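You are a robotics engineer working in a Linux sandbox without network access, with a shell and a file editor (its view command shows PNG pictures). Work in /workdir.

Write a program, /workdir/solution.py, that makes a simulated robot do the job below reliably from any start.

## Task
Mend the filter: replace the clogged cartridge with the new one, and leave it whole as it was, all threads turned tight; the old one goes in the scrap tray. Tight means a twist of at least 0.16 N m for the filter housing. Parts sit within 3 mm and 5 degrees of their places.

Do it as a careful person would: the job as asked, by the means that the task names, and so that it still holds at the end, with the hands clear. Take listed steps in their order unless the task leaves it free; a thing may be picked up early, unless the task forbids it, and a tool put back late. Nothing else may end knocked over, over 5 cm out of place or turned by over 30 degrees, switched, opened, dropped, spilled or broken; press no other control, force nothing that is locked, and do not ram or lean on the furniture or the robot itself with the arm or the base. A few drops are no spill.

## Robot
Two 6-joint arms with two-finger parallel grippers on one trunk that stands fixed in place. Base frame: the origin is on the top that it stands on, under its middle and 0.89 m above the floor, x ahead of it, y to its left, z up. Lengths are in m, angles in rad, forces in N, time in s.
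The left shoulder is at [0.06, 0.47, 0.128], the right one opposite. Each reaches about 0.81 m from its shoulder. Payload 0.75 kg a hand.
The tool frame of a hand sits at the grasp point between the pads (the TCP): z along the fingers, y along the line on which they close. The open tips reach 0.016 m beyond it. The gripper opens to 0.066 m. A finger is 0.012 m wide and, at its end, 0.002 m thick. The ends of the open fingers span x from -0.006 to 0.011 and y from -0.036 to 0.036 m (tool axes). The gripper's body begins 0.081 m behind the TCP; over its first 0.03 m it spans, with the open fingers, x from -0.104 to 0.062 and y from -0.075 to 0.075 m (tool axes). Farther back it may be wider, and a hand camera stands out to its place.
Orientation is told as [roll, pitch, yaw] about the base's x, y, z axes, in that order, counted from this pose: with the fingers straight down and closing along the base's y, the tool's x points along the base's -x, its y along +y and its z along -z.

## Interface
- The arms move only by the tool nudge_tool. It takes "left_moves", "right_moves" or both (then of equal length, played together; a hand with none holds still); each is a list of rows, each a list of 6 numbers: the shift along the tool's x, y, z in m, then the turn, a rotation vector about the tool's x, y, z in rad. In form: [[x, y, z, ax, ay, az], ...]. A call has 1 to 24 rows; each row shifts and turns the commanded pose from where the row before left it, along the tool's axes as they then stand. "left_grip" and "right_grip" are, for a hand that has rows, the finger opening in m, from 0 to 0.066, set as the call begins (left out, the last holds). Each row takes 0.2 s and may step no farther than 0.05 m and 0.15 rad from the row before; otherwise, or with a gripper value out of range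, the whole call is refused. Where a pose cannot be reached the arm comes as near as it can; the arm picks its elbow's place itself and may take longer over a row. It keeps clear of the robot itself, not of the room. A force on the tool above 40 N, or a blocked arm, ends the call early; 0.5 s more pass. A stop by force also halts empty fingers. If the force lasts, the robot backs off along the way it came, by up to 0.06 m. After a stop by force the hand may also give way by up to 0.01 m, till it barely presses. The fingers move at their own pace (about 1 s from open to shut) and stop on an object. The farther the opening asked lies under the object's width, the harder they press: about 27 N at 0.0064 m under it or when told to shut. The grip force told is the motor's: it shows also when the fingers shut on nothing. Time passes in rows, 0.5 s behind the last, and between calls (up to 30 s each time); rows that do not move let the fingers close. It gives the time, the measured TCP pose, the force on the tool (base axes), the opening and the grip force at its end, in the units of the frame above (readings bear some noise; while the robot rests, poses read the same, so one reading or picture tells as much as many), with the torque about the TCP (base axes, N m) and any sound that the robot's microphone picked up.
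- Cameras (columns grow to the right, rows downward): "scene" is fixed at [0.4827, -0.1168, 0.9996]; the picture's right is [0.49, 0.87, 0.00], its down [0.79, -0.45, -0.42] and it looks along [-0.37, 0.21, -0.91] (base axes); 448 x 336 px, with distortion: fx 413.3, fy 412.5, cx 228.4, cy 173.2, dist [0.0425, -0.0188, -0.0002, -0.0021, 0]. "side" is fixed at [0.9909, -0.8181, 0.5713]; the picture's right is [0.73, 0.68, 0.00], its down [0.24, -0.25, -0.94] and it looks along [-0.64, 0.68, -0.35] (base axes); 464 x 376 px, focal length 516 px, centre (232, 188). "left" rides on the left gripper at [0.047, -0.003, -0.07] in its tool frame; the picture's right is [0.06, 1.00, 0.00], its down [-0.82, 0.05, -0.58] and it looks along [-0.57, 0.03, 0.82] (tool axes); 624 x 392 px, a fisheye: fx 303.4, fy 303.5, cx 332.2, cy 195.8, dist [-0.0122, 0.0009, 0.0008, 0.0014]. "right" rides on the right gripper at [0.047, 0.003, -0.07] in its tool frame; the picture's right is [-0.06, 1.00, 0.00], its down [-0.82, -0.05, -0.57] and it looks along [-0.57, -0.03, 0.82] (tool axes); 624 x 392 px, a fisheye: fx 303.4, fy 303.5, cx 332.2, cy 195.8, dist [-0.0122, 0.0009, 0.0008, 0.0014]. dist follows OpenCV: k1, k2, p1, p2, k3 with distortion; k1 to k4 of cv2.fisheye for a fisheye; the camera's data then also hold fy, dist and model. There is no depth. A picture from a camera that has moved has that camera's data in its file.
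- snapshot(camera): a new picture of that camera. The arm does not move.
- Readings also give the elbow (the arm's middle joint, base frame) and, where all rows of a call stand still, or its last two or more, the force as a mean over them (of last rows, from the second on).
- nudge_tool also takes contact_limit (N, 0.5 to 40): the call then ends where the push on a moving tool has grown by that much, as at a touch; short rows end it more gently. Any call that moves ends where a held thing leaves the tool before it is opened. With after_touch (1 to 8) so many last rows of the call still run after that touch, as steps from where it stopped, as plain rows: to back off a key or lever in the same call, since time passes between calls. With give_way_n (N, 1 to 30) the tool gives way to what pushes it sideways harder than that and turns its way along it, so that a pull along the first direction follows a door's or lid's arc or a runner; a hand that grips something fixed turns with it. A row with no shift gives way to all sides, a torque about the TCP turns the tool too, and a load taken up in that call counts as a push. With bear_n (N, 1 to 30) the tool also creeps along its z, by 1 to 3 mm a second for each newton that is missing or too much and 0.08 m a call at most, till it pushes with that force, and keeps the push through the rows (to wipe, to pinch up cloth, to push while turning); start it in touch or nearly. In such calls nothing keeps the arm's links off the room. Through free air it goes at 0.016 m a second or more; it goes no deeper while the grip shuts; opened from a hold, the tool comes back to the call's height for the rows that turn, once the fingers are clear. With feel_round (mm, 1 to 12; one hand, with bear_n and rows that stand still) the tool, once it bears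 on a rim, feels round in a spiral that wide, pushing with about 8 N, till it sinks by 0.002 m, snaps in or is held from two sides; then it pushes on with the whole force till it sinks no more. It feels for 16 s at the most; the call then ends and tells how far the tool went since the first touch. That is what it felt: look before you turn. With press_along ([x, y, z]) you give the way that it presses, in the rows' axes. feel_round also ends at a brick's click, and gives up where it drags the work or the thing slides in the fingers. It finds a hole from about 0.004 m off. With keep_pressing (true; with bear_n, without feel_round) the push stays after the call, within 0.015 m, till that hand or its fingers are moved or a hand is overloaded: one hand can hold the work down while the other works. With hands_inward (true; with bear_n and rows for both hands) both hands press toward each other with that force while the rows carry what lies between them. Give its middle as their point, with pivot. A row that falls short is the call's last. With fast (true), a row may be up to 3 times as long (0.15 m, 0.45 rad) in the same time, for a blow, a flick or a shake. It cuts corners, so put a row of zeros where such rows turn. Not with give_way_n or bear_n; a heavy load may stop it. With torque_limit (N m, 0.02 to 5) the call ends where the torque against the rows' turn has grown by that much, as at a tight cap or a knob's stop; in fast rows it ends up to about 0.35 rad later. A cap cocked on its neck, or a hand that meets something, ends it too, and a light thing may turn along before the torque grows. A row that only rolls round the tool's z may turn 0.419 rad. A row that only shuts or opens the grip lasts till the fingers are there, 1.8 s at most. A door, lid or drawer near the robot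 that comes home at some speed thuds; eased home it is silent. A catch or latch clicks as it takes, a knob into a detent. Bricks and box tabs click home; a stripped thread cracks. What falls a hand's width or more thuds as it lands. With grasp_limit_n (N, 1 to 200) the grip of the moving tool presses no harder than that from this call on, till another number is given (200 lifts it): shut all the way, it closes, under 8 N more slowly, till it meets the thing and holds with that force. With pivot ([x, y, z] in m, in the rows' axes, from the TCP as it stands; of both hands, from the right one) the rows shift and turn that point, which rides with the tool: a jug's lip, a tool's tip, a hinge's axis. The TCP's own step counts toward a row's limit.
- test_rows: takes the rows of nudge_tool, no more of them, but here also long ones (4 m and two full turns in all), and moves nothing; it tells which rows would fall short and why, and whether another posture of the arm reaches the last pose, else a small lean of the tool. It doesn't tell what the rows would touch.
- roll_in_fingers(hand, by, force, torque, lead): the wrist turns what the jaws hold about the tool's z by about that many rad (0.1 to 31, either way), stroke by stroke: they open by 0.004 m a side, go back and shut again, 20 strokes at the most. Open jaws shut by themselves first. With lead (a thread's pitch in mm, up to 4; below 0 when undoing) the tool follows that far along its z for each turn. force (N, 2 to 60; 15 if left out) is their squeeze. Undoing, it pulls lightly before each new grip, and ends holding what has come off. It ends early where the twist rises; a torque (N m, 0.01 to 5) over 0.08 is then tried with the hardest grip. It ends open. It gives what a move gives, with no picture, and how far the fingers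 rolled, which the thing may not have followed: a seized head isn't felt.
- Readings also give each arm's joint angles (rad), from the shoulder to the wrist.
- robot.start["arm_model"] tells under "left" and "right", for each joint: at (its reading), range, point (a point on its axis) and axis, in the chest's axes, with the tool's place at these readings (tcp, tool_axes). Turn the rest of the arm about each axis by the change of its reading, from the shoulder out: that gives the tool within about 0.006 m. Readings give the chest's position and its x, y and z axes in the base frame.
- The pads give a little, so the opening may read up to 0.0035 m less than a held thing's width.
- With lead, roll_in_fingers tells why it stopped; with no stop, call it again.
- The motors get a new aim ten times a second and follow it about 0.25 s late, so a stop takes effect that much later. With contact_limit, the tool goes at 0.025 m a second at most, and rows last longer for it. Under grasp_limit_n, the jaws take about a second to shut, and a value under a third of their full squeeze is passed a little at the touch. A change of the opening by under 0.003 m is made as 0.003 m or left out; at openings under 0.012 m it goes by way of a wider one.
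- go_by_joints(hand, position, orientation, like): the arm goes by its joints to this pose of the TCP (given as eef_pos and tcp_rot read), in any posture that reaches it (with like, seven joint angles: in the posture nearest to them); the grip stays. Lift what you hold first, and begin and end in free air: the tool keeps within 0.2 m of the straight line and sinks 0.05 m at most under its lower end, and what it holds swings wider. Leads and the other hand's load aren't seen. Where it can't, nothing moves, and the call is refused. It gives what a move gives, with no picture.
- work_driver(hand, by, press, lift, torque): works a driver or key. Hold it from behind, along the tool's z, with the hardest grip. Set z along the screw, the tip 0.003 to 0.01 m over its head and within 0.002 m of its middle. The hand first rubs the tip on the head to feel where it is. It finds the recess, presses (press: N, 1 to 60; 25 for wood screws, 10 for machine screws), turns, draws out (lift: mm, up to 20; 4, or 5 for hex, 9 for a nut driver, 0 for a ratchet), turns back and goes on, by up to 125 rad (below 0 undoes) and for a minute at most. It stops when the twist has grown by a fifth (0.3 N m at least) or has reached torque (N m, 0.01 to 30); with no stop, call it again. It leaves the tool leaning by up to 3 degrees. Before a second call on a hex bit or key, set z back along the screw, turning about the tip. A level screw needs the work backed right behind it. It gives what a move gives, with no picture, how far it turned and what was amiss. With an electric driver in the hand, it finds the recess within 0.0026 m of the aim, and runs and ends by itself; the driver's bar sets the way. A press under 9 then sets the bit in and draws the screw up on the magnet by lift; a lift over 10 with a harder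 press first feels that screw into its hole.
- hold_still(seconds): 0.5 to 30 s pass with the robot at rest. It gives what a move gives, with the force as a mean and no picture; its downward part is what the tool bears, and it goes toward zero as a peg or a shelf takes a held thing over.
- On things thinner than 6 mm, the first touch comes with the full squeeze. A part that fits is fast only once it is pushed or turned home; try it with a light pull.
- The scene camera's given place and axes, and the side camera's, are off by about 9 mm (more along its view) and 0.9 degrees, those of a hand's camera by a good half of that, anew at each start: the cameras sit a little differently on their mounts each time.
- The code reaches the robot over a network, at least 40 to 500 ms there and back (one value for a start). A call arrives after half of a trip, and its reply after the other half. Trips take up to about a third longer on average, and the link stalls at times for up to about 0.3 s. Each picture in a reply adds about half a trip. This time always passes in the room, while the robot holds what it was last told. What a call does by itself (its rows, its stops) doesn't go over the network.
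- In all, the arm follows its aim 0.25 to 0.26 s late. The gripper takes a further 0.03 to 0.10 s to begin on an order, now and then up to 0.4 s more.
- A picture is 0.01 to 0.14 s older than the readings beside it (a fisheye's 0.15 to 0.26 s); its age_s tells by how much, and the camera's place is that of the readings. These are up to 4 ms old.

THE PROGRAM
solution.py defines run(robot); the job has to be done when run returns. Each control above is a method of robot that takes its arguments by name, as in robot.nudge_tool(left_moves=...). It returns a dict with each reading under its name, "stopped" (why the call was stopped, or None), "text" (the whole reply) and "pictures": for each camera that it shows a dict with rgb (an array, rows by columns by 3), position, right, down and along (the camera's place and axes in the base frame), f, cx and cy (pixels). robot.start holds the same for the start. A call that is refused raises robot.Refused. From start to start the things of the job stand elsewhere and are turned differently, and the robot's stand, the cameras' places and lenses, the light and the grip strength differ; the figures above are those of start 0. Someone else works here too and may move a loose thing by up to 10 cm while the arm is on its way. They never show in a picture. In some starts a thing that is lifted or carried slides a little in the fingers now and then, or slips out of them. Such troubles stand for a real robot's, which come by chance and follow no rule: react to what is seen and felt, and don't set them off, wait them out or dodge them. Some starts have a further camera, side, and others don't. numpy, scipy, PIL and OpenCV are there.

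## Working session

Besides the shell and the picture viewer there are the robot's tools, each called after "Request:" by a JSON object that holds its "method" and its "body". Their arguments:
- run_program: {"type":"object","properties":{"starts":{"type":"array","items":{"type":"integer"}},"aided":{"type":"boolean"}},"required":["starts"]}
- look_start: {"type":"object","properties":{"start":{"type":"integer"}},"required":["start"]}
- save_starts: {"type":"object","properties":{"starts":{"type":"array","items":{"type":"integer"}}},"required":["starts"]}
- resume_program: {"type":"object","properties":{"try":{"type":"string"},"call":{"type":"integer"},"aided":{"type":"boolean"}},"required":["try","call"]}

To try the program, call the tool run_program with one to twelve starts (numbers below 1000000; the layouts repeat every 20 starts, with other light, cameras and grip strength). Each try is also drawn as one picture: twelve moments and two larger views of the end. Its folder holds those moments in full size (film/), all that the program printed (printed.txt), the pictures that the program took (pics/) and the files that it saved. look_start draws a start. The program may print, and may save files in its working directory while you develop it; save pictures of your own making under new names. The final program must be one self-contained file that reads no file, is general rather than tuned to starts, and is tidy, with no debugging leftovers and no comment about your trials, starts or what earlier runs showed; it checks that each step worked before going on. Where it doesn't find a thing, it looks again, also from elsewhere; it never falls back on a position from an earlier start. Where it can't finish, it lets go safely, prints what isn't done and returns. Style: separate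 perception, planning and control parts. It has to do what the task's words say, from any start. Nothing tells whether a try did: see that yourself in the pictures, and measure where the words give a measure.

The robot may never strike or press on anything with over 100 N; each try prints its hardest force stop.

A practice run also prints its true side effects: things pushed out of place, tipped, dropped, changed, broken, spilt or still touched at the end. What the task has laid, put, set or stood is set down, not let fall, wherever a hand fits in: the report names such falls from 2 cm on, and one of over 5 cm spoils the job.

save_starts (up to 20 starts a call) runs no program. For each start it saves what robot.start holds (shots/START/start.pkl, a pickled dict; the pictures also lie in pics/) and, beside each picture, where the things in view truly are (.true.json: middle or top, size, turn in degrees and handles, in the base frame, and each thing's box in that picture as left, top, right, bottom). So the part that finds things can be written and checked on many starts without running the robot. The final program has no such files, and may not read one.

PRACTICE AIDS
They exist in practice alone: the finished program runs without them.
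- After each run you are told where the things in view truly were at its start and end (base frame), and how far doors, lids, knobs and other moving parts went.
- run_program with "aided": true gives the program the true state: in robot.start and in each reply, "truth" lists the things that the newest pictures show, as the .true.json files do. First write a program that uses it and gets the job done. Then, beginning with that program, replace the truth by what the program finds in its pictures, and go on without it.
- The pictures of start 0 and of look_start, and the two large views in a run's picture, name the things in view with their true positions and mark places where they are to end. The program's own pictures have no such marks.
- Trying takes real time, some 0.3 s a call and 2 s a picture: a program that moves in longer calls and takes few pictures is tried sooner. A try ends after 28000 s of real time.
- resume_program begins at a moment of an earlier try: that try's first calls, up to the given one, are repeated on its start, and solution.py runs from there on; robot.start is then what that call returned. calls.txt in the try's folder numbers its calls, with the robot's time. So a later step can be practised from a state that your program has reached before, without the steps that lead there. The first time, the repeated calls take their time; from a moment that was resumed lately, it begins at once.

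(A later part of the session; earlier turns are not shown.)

```bash
cd /workdir && ls -la . dev src runs | head -100 && cat dev/geo.py && cat dev/show.py
```

```text
.:
total 44
drwxr-xr-x  9 agent agent 4096 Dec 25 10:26 .
drwxr-xr-x 22 root  root  4096 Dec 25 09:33 ..
drwxr-xr-x  2 agent agent 4096 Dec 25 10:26 dev
drwxr-xr-x  2 agent agent 4096 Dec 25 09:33 pics
drwxr-xr-x 25 agent agent 4096 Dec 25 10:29 runs
drwxr-xr-x 22 agent agent 4096 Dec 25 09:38 shots
-rw-r--r--  1 agent agent 6609 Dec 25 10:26 solution.py
drwxr-xr-x  2 agent agent 4096 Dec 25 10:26 src
drwxr-xr-x  3 agent agent 4096 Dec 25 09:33 start0
drwxr-xr-x  2 agent agent 4096 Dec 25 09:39 v

dev:
total 52
drwxr-xr-x 2 agent agent 4096 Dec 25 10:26 .
drwxr-xr-x 9 agent agent 4096 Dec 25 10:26 ..
-rw-r--r-- 1 agent agent  925 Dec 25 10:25 ana1.py
-rw-r--r-- 1 agent agent 3430 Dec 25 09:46 base.py
-rw-r--r-- 1 agent agent 5484 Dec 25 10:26 ctl0.py
-rw-r--r-- 1 agent agent  952 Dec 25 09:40 e1.py
-rw-r--r-- 1 agent agent  749 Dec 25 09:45 e2.py
-rw-r--r-- 1 agent agent 1045 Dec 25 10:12 e3.py
-rw-r--r-- 1 agent agent 1287 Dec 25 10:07 e4.py
-rw-r--r-- 1 agent agent 1125 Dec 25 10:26 e5.py
-rw-r--r-- 1 agent agent 1614 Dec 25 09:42 geo.py
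-rw-r--r-- 1 agent agent  580 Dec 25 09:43 show.py

runs:
total 100
drwxr-xr-x 25 agent agent 4096 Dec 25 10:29 .
drwxr-xr-x  9 agent agent 4096 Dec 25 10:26 ..
drwxr-xr-x  4 agent agent 4096 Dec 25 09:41 002_start8
drwxr-xr-x  4 agent agent 4096 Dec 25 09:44 003_start8
drwxr-xr-x  4 agent agent 4096 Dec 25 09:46 004_start8
drwxr-xr-x  4 agent agent 4096 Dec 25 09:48 005_start8
drwxr-xr-x  4 agent agent 4096 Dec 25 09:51 006_start8
drwxr-xr-x  4 agent agent 4096 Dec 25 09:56 007_start8
drwxr-xr-x  4 agent agent 4096 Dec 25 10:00 008_start8
drwxr-xr-x  4 agent agent 4096 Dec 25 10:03 009_start8
drwxr-xr-x  4 agent agent 4096 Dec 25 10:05 010_start8
drwxr-xr-x  4 agent agent 4096 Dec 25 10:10 011_start8
drwxr-xr-x  4 agent agent 4096 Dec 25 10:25 012_start8
drwxr-xr-x  4 agent agent 4096 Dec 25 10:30 013_start0
drwxr-xr-x  4 agent agent 4096 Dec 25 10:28 013_start1
drwxr-xr-x  4 agent agent 4096 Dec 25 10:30 013_start10
drwxr-xr-x  4 agent agent 4096 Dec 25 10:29 013_start16
drwxr-xr-x  4 agent agent 4096 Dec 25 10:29 013_start17
drwxr-xr-x  4 agent agent 4096 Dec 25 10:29 013_start18
drwxr-xr-x  4 agent agent 4096 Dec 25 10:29 013_start19
drwxr-xr-x  4 agent agent 4096 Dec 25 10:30 013_start2
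drwxr-xr-x  4 agent agent 4096 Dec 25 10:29 013_start3
drwxr-xr-x  4 agent agent 4096 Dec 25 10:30 013_start4
drwxr-xr-x  4 agent agent 4096 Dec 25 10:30 013_start5
drwxr-xr-x  4 agent agent 4096 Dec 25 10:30 013_start7

src:
total 8
drwxr-xr-x 2 agent agent 4096 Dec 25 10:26 .
drwxr-xr-x 9 agent agent 4096 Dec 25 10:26 ..
import numpy as np, cv2
def camR(p): return np.array([p['right'], p['down'], p['along']], float)
def proj_c(p, X):
    X = np.atleast_2d(X); f = p['f']; fy = p.get('fy', f); d = p.get('dist')
    if p.get('model') == 'fisheye':
        r = np.hypot(X[:, 0], X[:, 1]); th = np.arctan2(r, X[:, 2]); t2 = th*th
        td = th*(1+t2*(d[0]+t2*(d[1]+t2*(d[2]+t2*d[3])))); s = td/np.maximum(r, 1e-12)
        x, y = X[:, 0]*s, X[:, 1]*s
    else:
        x, y = X[:, 0]/X[:, 2], X[:, 1]/X[:, 2]
        if d is not None:
            r2 = x*x+y*y; k = 1+r2*(d[0]+r2*(d[1]+r2*d[4]))
            x, y = x*k+2*d[2]*x*y+d[3]*(r2+2*x*x), y*k+d[2]*(r2+2*y*y)+2*d[3]*x*y
    return np.c_[f*x+p['cx'], fy*y+p['cy']]
def proj(p, X): return proj_c(p, (np.atleast_2d(X)-p['position']) @ camR(p).T)
def circ(c, r, n=60):
    a = np.linspace(0, 2*np.pi, n); return np.array(c)+r*np.c_[np.cos(a), np.sin(a), 0*a]
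def big(p, k=2): return cv2.resize(p['rgb'], None, fx=k, fy=k, interpolation=cv2.INTER_CUBIC)
def draw(im, uv, k=2, col=(0, 255, 0)):
    cv2.polylines(im, [np.round(((uv+.5)*k-.5)*16).astype(np.int32)], False, col, 1, cv2.LINE_AA, 4)
def dots(im, uv, k=2, col=(0, 255, 0), r=1):
    for u in uv: cv2.circle(im, tuple(np.round(((u+.5)*k-.5)*16).astype(int)), r*16, col, -1, cv2.LINE_AA, 4)
def mosaic(ims, n, name):
    h = max(i.shape[0] for i in ims); w = max(i.shape[1] for i in ims)
    ims = [np.pad(i, ((0, h-i.shape[0]), (0, w-i.shape[1]), (0, 0))) for i in ims]
    ims += [np.zeros_like(ims[0])]*(-len(ims) % n)
    cv2.imwrite(name, np.vstack([np.hstack(ims[i:i+n]) for i in range(0, len(ims), n)])[:, :, ::-1])
import sys, glob; sys.path.insert(0,'/workdir/dev')
from geo import *; from base import *
r=sorted(glob.glob('/workdir/runs/%s*'%(sys.argv[1] if sys.argv[1]!='-' else '')))[-1]
L=pickle.load(open(r+'/log.pkl','rb'))
idx=eval(sys.argv[2]) if len(sys.argv)>2 and sys.argv[2]!='-' else range(len(L))
k=float(sys.argv[3]) if len(sys.argv)>3 else 1
n=int(sys.argv[4]) if len(sys.argv)>4 else 3
ims=[]
for i in idx:
    im=big(L[i]['pic'],k); cv2.putText(im,f"{i} {L[i]['cam']} {L[i]['tag']}",(5,15),0,.5,(255,255,0),1); ims.append(im)
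mosaic(ims,n,'/workdir/v/a.png'); print(r,len(L))
```

```bash
cd /workdir && cat dev/ctl0.py && cat dev/e5.py && cat dev/base.py
```

```text
import numpy as np, cv2, pickle, time
from scipy.spatial.transform import Rotation
np.set_printoptions(precision=4, suppress=True, linewidth=200)
UP = np.array([0.0, 0.0, 1.0])
FINGERS_DOWN = np.diag([-1.0, 1.0, -1.0])
JOINTS = [0, 1, 3, 4, 5, 6]
STILL = [0.0] * 6
def unit(v): return np.asarray(v, float) / np.linalg.norm(v)
def turn(v): return Rotation.from_rotvec(v).as_matrix()
def turn_vector(m): return Rotation.from_matrix(m).as_rotvec()
def tool_axes(yaw, lean=0.0): return turn(yaw * UP) @ turn([0, -lean, 0]) @ FINGERS_DOWN

class Arm:
    def __init__(self, robot, side):
        self.robot, self.side = robot, side
        self.model = robot.start["arm_model"][side]
        self.chest = np.array(robot.start["chest position"])
        self.read(robot.start)
        self.aim = self.pos, self.rot
        self.lag = np.c_[np.zeros(6), [0.006, 0.009, 0.009, 0.001, 0.002, 0.002]]
        self.lag_doubt = np.array([np.diag([0.004, 0.5 * d]) ** 2 for d in self.lag[:, 1]])
    def read(self, reply):
        key = self.side + "_"
        self.pos = np.array(reply[key + "eef_pos"])
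        self.rot = Rotation.from_euler("xyz", reply[key + "tcp_rot"]).as_matrix() @ FINGERS_DOWN
        self.joints = np.array(reply[key + "joint angles"])[JOINTS]
        self.gap = reply[key + "finger_gap"]
    def chain(self, joints):
        rot, shift, axes, points = np.eye(3), np.zeros(3), [], []
        for i, angle in zip(JOINTS, joints):
            axis, point = rot @ unit(self.model["axis"][i]), rot @ self.model["point"][i] + shift
            step = turn(axis * (angle - self.model["at"][i]))
            rot, shift = step @ rot, step @ (shift - point) + point
            axes.append(axis); points.append(point)
        tcp = rot @ self.model["tcp"] + shift
        jacobian = np.vstack([np.cross(axes, tcp - np.array(points)).T, np.transpose(axes)])
        return tcp + self.chest, rot @ np.transpose(self.model["tool_axes"]), jacobian
    def jacobian_at(self, pos, rot):
        joints = self.joints.copy()
        for _ in range(30):
            p, r, jacobian = self.chain(joints)
            step = np.linalg.solve(jacobian.T @ jacobian + 1e-5*np.eye(6), jacobian.T @ np.r_[pos - p, turn_vector(rot @ r.T)])
            joints += step / max(1, np.abs(step).max() / 0.3)
            if np.abs(step).max() < 0.002: break
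        return jacobian
    def rows_to(self, pos, rot, pace):
        jacobian = self.jacobian_at(pos, rot)
        way = np.r_[pos - self.pos, turn_vector(rot @ self.rot.T)]
        self.travel = np.linalg.lstsq(jacobian, way, rcond=1e-3)[0]
        self.joints_before = self.joints
        lead = jacobian @ (self.lag[:, 0] + self.lag[:, 1] * np.clip(self.travel / 0.002, -1, 1))
        count = int(max(1, np.ceil(np.linalg.norm(way[:3]) / pace), np.ceil(np.linalg.norm(way[3:]) / 0.11)))
        rows = []
        for share in np.arange(1, count + 1) / count:
            p = self.pos + way[:3] * share + lead[:3]
            r = turn(lead[3:]) @ turn(way[3:] * share) @ self.rot
            rows.append([*map(float, self.aim[1].T @ (p - self.aim[0])), *map(float, turn_vector(self.aim[1].T @ r))])
            self.aim = p, r
        return rows
    def learn(self):
        jacobian = self.chain(self.joints)[2]
        seen = np.linalg.lstsq(jacobian, np.r_[self.aim[0] - self.pos, turn_vector(self.aim[1] @ self.rot.T)], rcond=1e-3)[0]
        moved = self.joints - self.joints_before
        drift = 0.0005 + 0.006 * min(1.0, np.abs(moved).max())
        for j in range(6):
            self.lag_doubt[j, 0, 0] += drift ** 2
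            if moved[j] * np.sign(self.travel[j]) < 0.002 and abs(self.travel[j]) < 0.002 or abs(seen[j]) > 0.05: continue
            row = np.array([1.0, np.sign(self.travel[j])])
            gain = self.lag_doubt[j] @ row / (row @ self.lag_doubt[j] @ row + 0.002 ** 2)
            self.lag[j] += gain * (seen[j] - row @ self.lag[j])
            self.lag_doubt[j] -= np.outer(gain, row @ self.lag_doubt[j])

class Rec:
    def __init__(s, robot):
        s.robot = robot; s.arms = {h: Arm(robot, h) for h in ('left', 'right')}; s.log = []; s.truth = {}; s.upd(robot.start)
    def upd(s, rep):
        if 'left_eef_pos' in rep:
            s.last = rep
            for a in s.arms.values(): a.read(rep)
        for t in rep.get('truth', []) or []: s.truth[t['name']] = t
        return rep
    def move(s, goals, pace=0.035, grip=None, rest=1, **kw):
        rows = {h: s.arms[h].rows_to(np.array(p, float), r, pace) for h, (p, r) in goals.items()}
        n = max(map(len, rows.values())) + rest
        for i in range(0, n, 24):
            a = {h+'_moves': (r+[STILL]*n)[:n][i:i+24] for h, r in rows.items()}
            if grip is not None: a.update({h+'_grip': grip for h in rows})
            rep = s.upd(s.robot.nudge_tool(**a, **kw))
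            if rep['stopped']: print('STOP', rep['stopped'])
        for h, (p, r) in goals.items():
            a = s.arms[h]; a.learn()
            print(h, rep['t'], np.array(p), 'err', np.round((a.pos-p)*1000, 1), np.round(turn_vector(a.rot@r.T)*1000), 'lag', np.round(a.lag.T*1000).astype(int).tolist())
        return rep
    def snap(s, cam, tag=''):
        rep = s.upd(s.robot.snapshot(camera=cam))
        s.log.append(dict(tag=tag, cam=cam, pic=rep['pictures'][cam], read={k: v for k, v in s.last.items() if k != 'pictures'}, truth=dict(s.truth), keys=list(rep)))
        return rep['pictures'][cam]
    def save(s): pickle.dump(s.log, open('log.pkl', 'wb'))
def run(robot):
    d = Rec(robot); A = d.arms
    H = np.array(d.truth['filter housing']['centre'])*[1, 1, 0]
    C = np.array(d.truth['new cartridge']['centre'])*[1, 1, 0]
    sg = -np.sign(C[1]); S, N = ('left', 'right') if sg > 0 else ('right', 'left')
    R = tool_axes(0)
    d.move({h: (a.pos*[1, 1, 0]+[0, 0, 0.33], R) for h, a in A.items()}, rest=0)
    d.move({'left': ([0.3, 0.42, 0.33], R), 'right': ([0.3, -0.42, 0.33], R)})
    d.snap('scene', 'scene')
    d.move({S: (H+[0, 0.0, 0.31], R), N: (C+[0, 0, 0.28], R)}); d.snap(S, 'H high'); d.snap(N, 'C high')
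    d.move({S: (H+[-0.04, 0.0, 0.23], R), N: (C+[-0.04, 0, 0.2], R)}); d.snap(S, 'H obl'); d.snap(N, 'C obl')
    d.move({S: (H+[0, 0.0, 0.23], R), N: (C+[0, 0, 0.19], R)}); d.snap(S, 'H mid'); d.snap(N, 'C mid')
    d.move({S: (H+[0, 0.0, 0.195], R), N: (C+[0, 0, 0.15], R)}); d.snap(S, 'H low'); d.snap(N, 'C low')
    d.move({S: (H+[0.003, 0.002, 0.195], R), N: (C+[-0.002, 0.003, 0.15], R)})
    d.move({S: (H+[0, 0.0, 0.195], tool_axes(-sg*1.4)), N: (C+[0, 0, 0.15], R)}, grip=0.04, rest=2); d.snap(S, 'H low90'); d.snap(N, 'C low40')
    d.save()
import numpy as np, cv2, pickle, time
from scipy.spatial.transform import Rotation as Rot
np.set_printoptions(precision=4, suppress=True, linewidth=200)
R0 = np.diag([-1., 1., -1.])
def rpy2R(r): return Rot.from_euler('xyz', r).as_matrix() @ R0
def R2rpy(R): return Rot.from_matrix(R @ R0).as_euler('xyz')
class Dev:
    def __init__(s, robot):
        s.r = robot; s.last = robot.start; s.log = []
        s.cmd = {h: s.pose(h) for h in ('left', 'right')}
        s.truth = {}
        s.upd(robot.start)
    def upd(s, rep):
        if 'left_eef_pos' in rep: s.last = rep
        for t in rep.get('truth', []) or []: s.truth[t['name']] = t
        return rep
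    def pose(s, h): return np.array(s.last[h+'_eef_pos']), rpy2R(s.last[h+'_tcp_rot'])
    def show(s, h, tag=''):
        l = s.last; p, R = s.pose(h)
        print(tag, h, 't', l['t'], 'pos', p, 'rot', np.array(l[h+'_tcp_rot']), 'err', (p-s.cmd[h][0])*1000, 'F', l[h+'_ft_force'], 'T', l[h+'_ft_torque'], 'gap', l[h+'_finger_gap'], l[h+'_grasp_force'], 'stop', l['stopped'])
    def rows(s, h, p, R, step=0.04, astep=0.14):
        p0, Ra = s.cmd[h]
        rv = Rot.from_matrix(Ra.T @ R).as_rotvec()
        n = int(max(1, np.ceil(np.linalg.norm(p-p0)/step), np.ceil(np.linalg.norm(rv)/astep)))
        rows = []
        for i in range(n):
            Ri = Ra @ Rot.from_rotvec(rv*i/n).as_matrix()
            rows.append([*map(float, Ri.T @ (p-p0)/n), *map(float, rv/n)])
        return rows
    def move(s, h, p, R=None, step=0.04, astep=0.14, grip=None, rest=0, **kw):
        p = np.array(p, float)
        if R is None: R = s.cmd[h][1]
        rows = s.rows(h, p, R, step, astep) + [[0.]*6]*rest
        if grip is not None: kw[h+'_grip'] = grip
        for i in range(0, len(rows), 24):
            rep = s.upd(s.r.nudge_tool(**{h+'_moves': rows[i:i+24]}, **kw))
            if rep['stopped']: break
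        s.cmd[h] = (p, R)
        s.show(h, 'move')
        if rep['stopped']:
            s.cmd[h] = s.pose(h)
        return rep
    def snap(s, cam, tag=''):
        rep = s.upd(s.r.snapshot(camera=cam))
        s.log.append(dict(tag=tag, cam=cam, pic=rep['pictures'][cam], read={k: v for k, v in s.last.items() if k != 'pictures'}, truth=dict(s.truth)))
        return rep['pictures'][cam]
    def save(s, name='log.pkl'):
        pickle.dump(s.log, open(name, 'wb'))
    def goto(s, h, p, R=None, it=3, tol=0.0008, **kw):
        p = np.array(p, float)
        if R is None: R = s.cmd[h][1]
        s.move(h, p, R, **kw)
        for i in range(it):
            q, Q = s.pose(h)
            if np.linalg.norm(q-p) < tol: break
            s.move(h, s.cmd[h][0]+p-q, R @ Q.T @ s.cmd[h][1])
def look(at, frm, up=(0, 0, 1)):
    """tool pose whose camera sits at frm and looks at 'at' (a bit above the picture's middle)"""
    a = np.array(at, float)-frm; a /= np.linalg.norm(a)
    y = np.cross(a, up); y /= np.linalg.norm(y)
    x = np.cross(y, a)
    R = np.c_[x, y, a]
    return R
def tilted(yaw, lean):
    return Rot.from_euler('z', yaw).as_matrix() @ Rot.from_euler('y', -lean).as_matrix() @ R0
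def tr(d, names=('filter housing', 'water filter base', 'clogged cartridge', 'new cartridge')):
    print('   TRUTH', [(n[:7], d.truth[n]['centre'], d.truth[n]['yaw'], d.truth[n]['tilt']) for n in names if n in d.truth])
def extra(rep):
    print('   ', [l for l in rep['text'].split('\n') if not l.startswith(('left_', 'right_', 'chest', 't:', 'truth'))])
```

```bash
cd /workdir && python3 dev/show.py 013_start0 "-" 1 3 && cp v/a.png v/a0.png && python3 dev/show.py 013_start16 "-" 1 3 && cp v/a.png v/a1.png; cat runs/013_start17/printed.txt | head; cat runs/013_start17/calls.txt | head
```

```text
/workdir/runs/013_start0 11
/workdir/runs/013_start16 11
left 0.8 [0.3481 0.0567 0.33  ] err [ -1.5   1.9 -60.7] [-5. -2. -7.] lag [[0, 0, 0, 0, 0, 10], [6, 9, 9, 1, 2, 2]]
right 0.8 [ 0.3437 -0.237   0.33  ] err [ -0.3  -0.4 -56.4] [-12.  14.   3.] lag [[0, 9, 0, 0, 0, 2], [6, 19, 9, 1, 2, 2]]
Traceback (most recent call last):
  File "solution.py", line 106, in run
    d.move({'left': ([0.3, 0.42, 0.33], R), 'right': ([0.3, -0.42, 0.33], R)})
    ~~~~~~^^^^^^^^^^^^^^^^^^^^^^^^^^^^^^^^^^^^^^^^^^^^^^^^^^^^^^^^^^^^^^^^^^^^
1 0.8 s nudge_tool
```

View /workdir/v/a0.png

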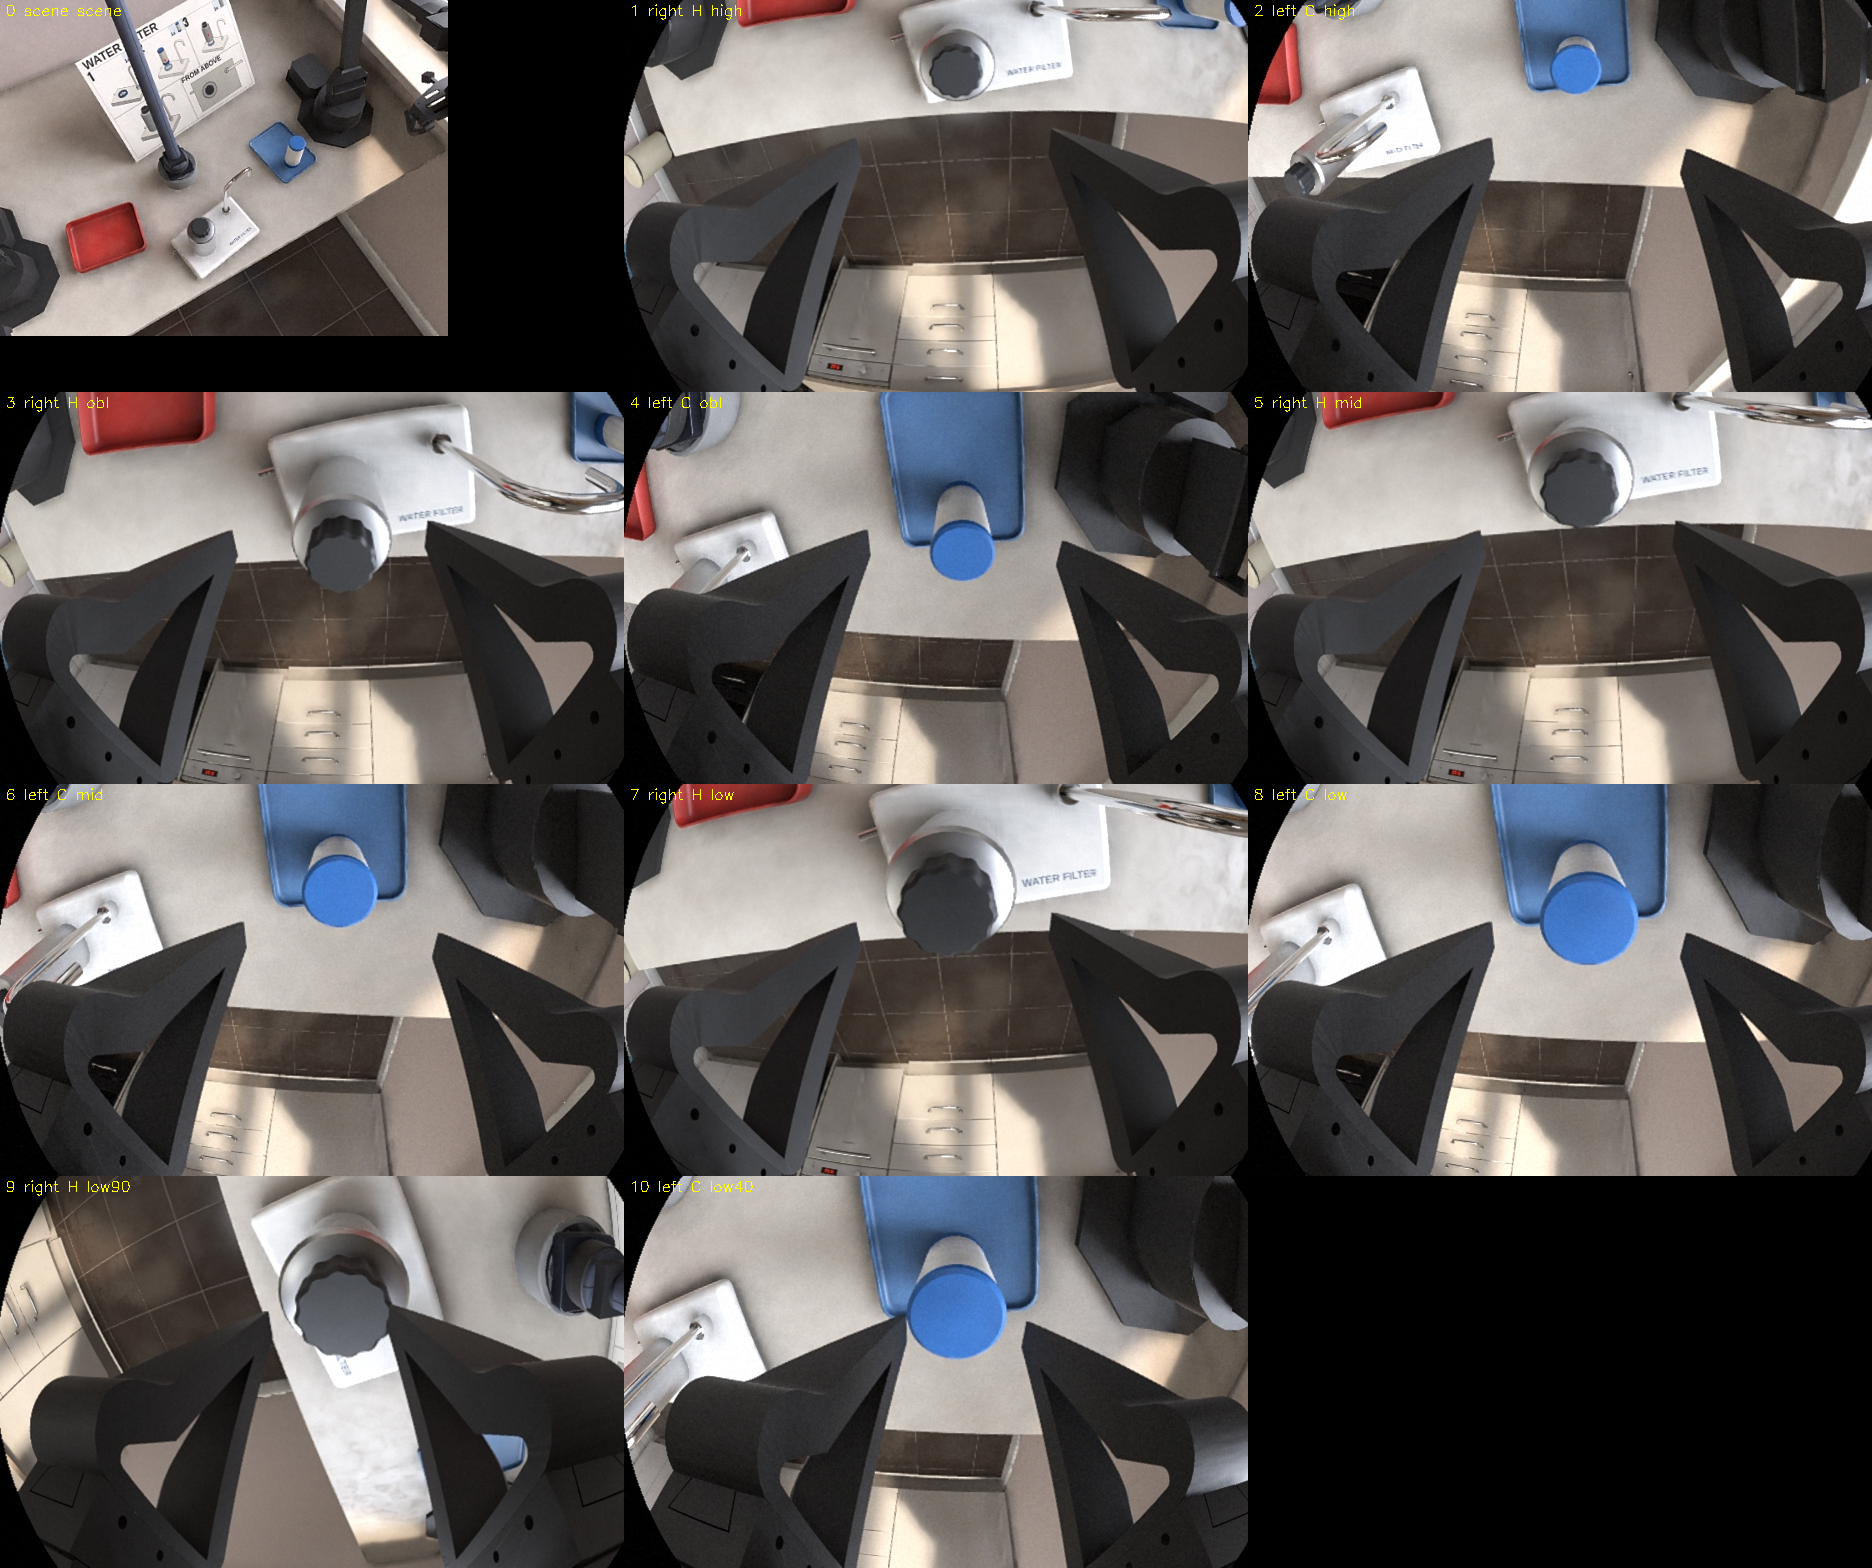

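View /workdir/v/a1.png

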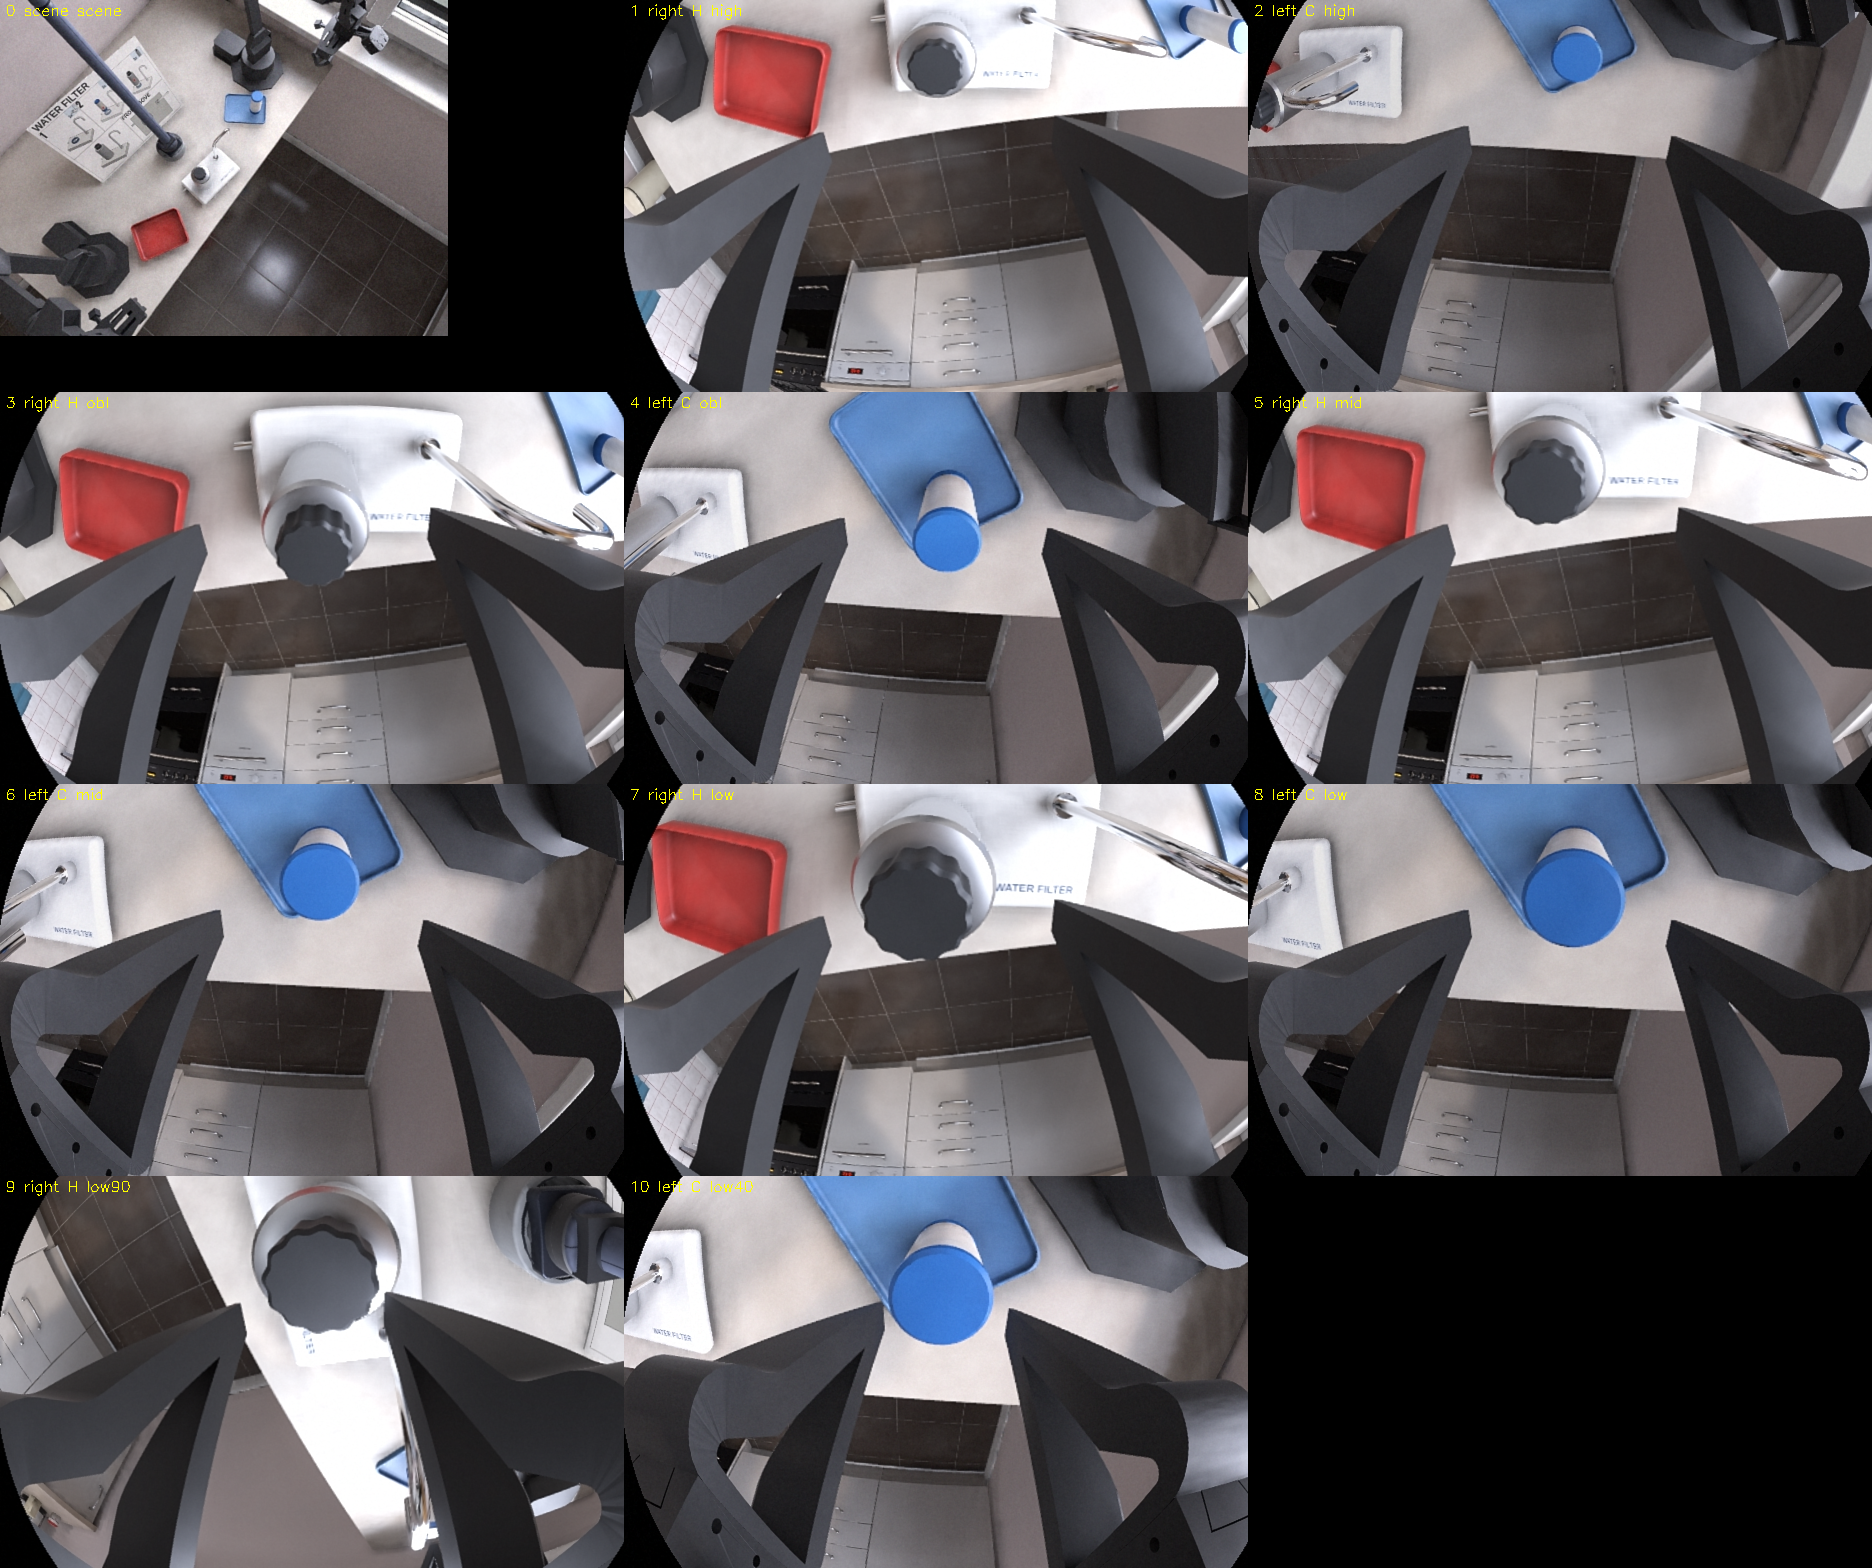

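```bash
cd /workdir && python3 dev/show.py 008 "-" 0.75 4 && cp v/a.png v/a0.png; python3 dev/show.py 010 "-" 0.75 4 && cp v/a.png v/a2.png; python3 dev/show.py 009 "-" 0.75 4 && cp v/a.png v/a3.png; python3 - <<'E'
import pickle
s=pickle.load(open('/workdir/shots/17/start.pkl','rb'))
print(s['text'][:3000])
print(s['arm_model']['left'])
E
```

```text
/workdir/runs/008_start8 15
/workdir/runs/010_start8 13
/workdir/runs/009_start8 6
t: 0.0
left_eef_pos: [0.3481, 0.0567, 0.2453]
left_tcp_rot: [0.019, 0.014, -0.005]
left_ft_force: [-0.9, 2.4, -1.7]
left_ft_torque: [-0.05, -0.06, -0.01]
left_finger_gap: 0.066
left_grasp_force: 0.1
left_joint angles: [0.962, 0.672, 0.0, 0.489, 0.0, 2.004, 0.955]
left_elbow: [0.1929, 0.2788, 0.326]
right_eef_pos: [0.3437, -0.237, 0.2473]
right_tcp_rot: [-0.012, 0.014, 0.005]
right_ft_force: [-1.0, -0.3, -0.3]
right_ft_torque: [0.01, -0.02, 0.02]
right_finger_gap: 0.066
right_grasp_force: 0.1
right_joint angles: [0.688, 0.04, 0.0, 1.459, 0.0, 1.663, 0.682]
right_elbow: [0.1149, -0.425, 0.425]
chest position: [-0.0001, 0.0001, 0.128]
chest axes: [[1.0, 0.0004, 0.0], [-0.0004, 1.0, 0.0], [0.0, 0.0, 1.0]]
{'at': [0.96185, 0.67265, 0.0, 0.48922, 0.00087, 2.00416, 0.95522], 'range': [[-3.05433, 3.05433], [-1.81514, 1.22173], [0.0, 0.0], [0.03491, 3.10669], [-3.05433, 3.05433], [-1.8326, 2.19911], [-3.05433, 3.05433]], 'point': [[0.06, 0.47, -0.048], [0.06, 0.47, 0.0], [0.06, 0.47, 0.0], [0.1936, 0.2785, 0.1976], [0.2985, 0.1279, 0.2771], [0.351, 0.0527, 0.3169], [0.3495, 0.0547, 0.2122]], 'axis': [[0.0, 0.0, -1.0], [0.8202, 0.572, 0.0], [0.0, 0.0, 0.0], [0.8202, 0.572, 0.0], [-0.5248, 0.7526, -0.3976], [0.8204, 0.5717, -0.0007], [0.0146, -0.0196, 0.9997]], 'slides': [False, False, False, False, False, False, False], 'tcp': [0.3482, 0.0566, 0.1172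], 'tool_axes': [[-0.9999, 0.006, 0.0139], [0.0063, 0.9998, 0.0195], [-0.0138, 0.0196, -0.9997]]}
```

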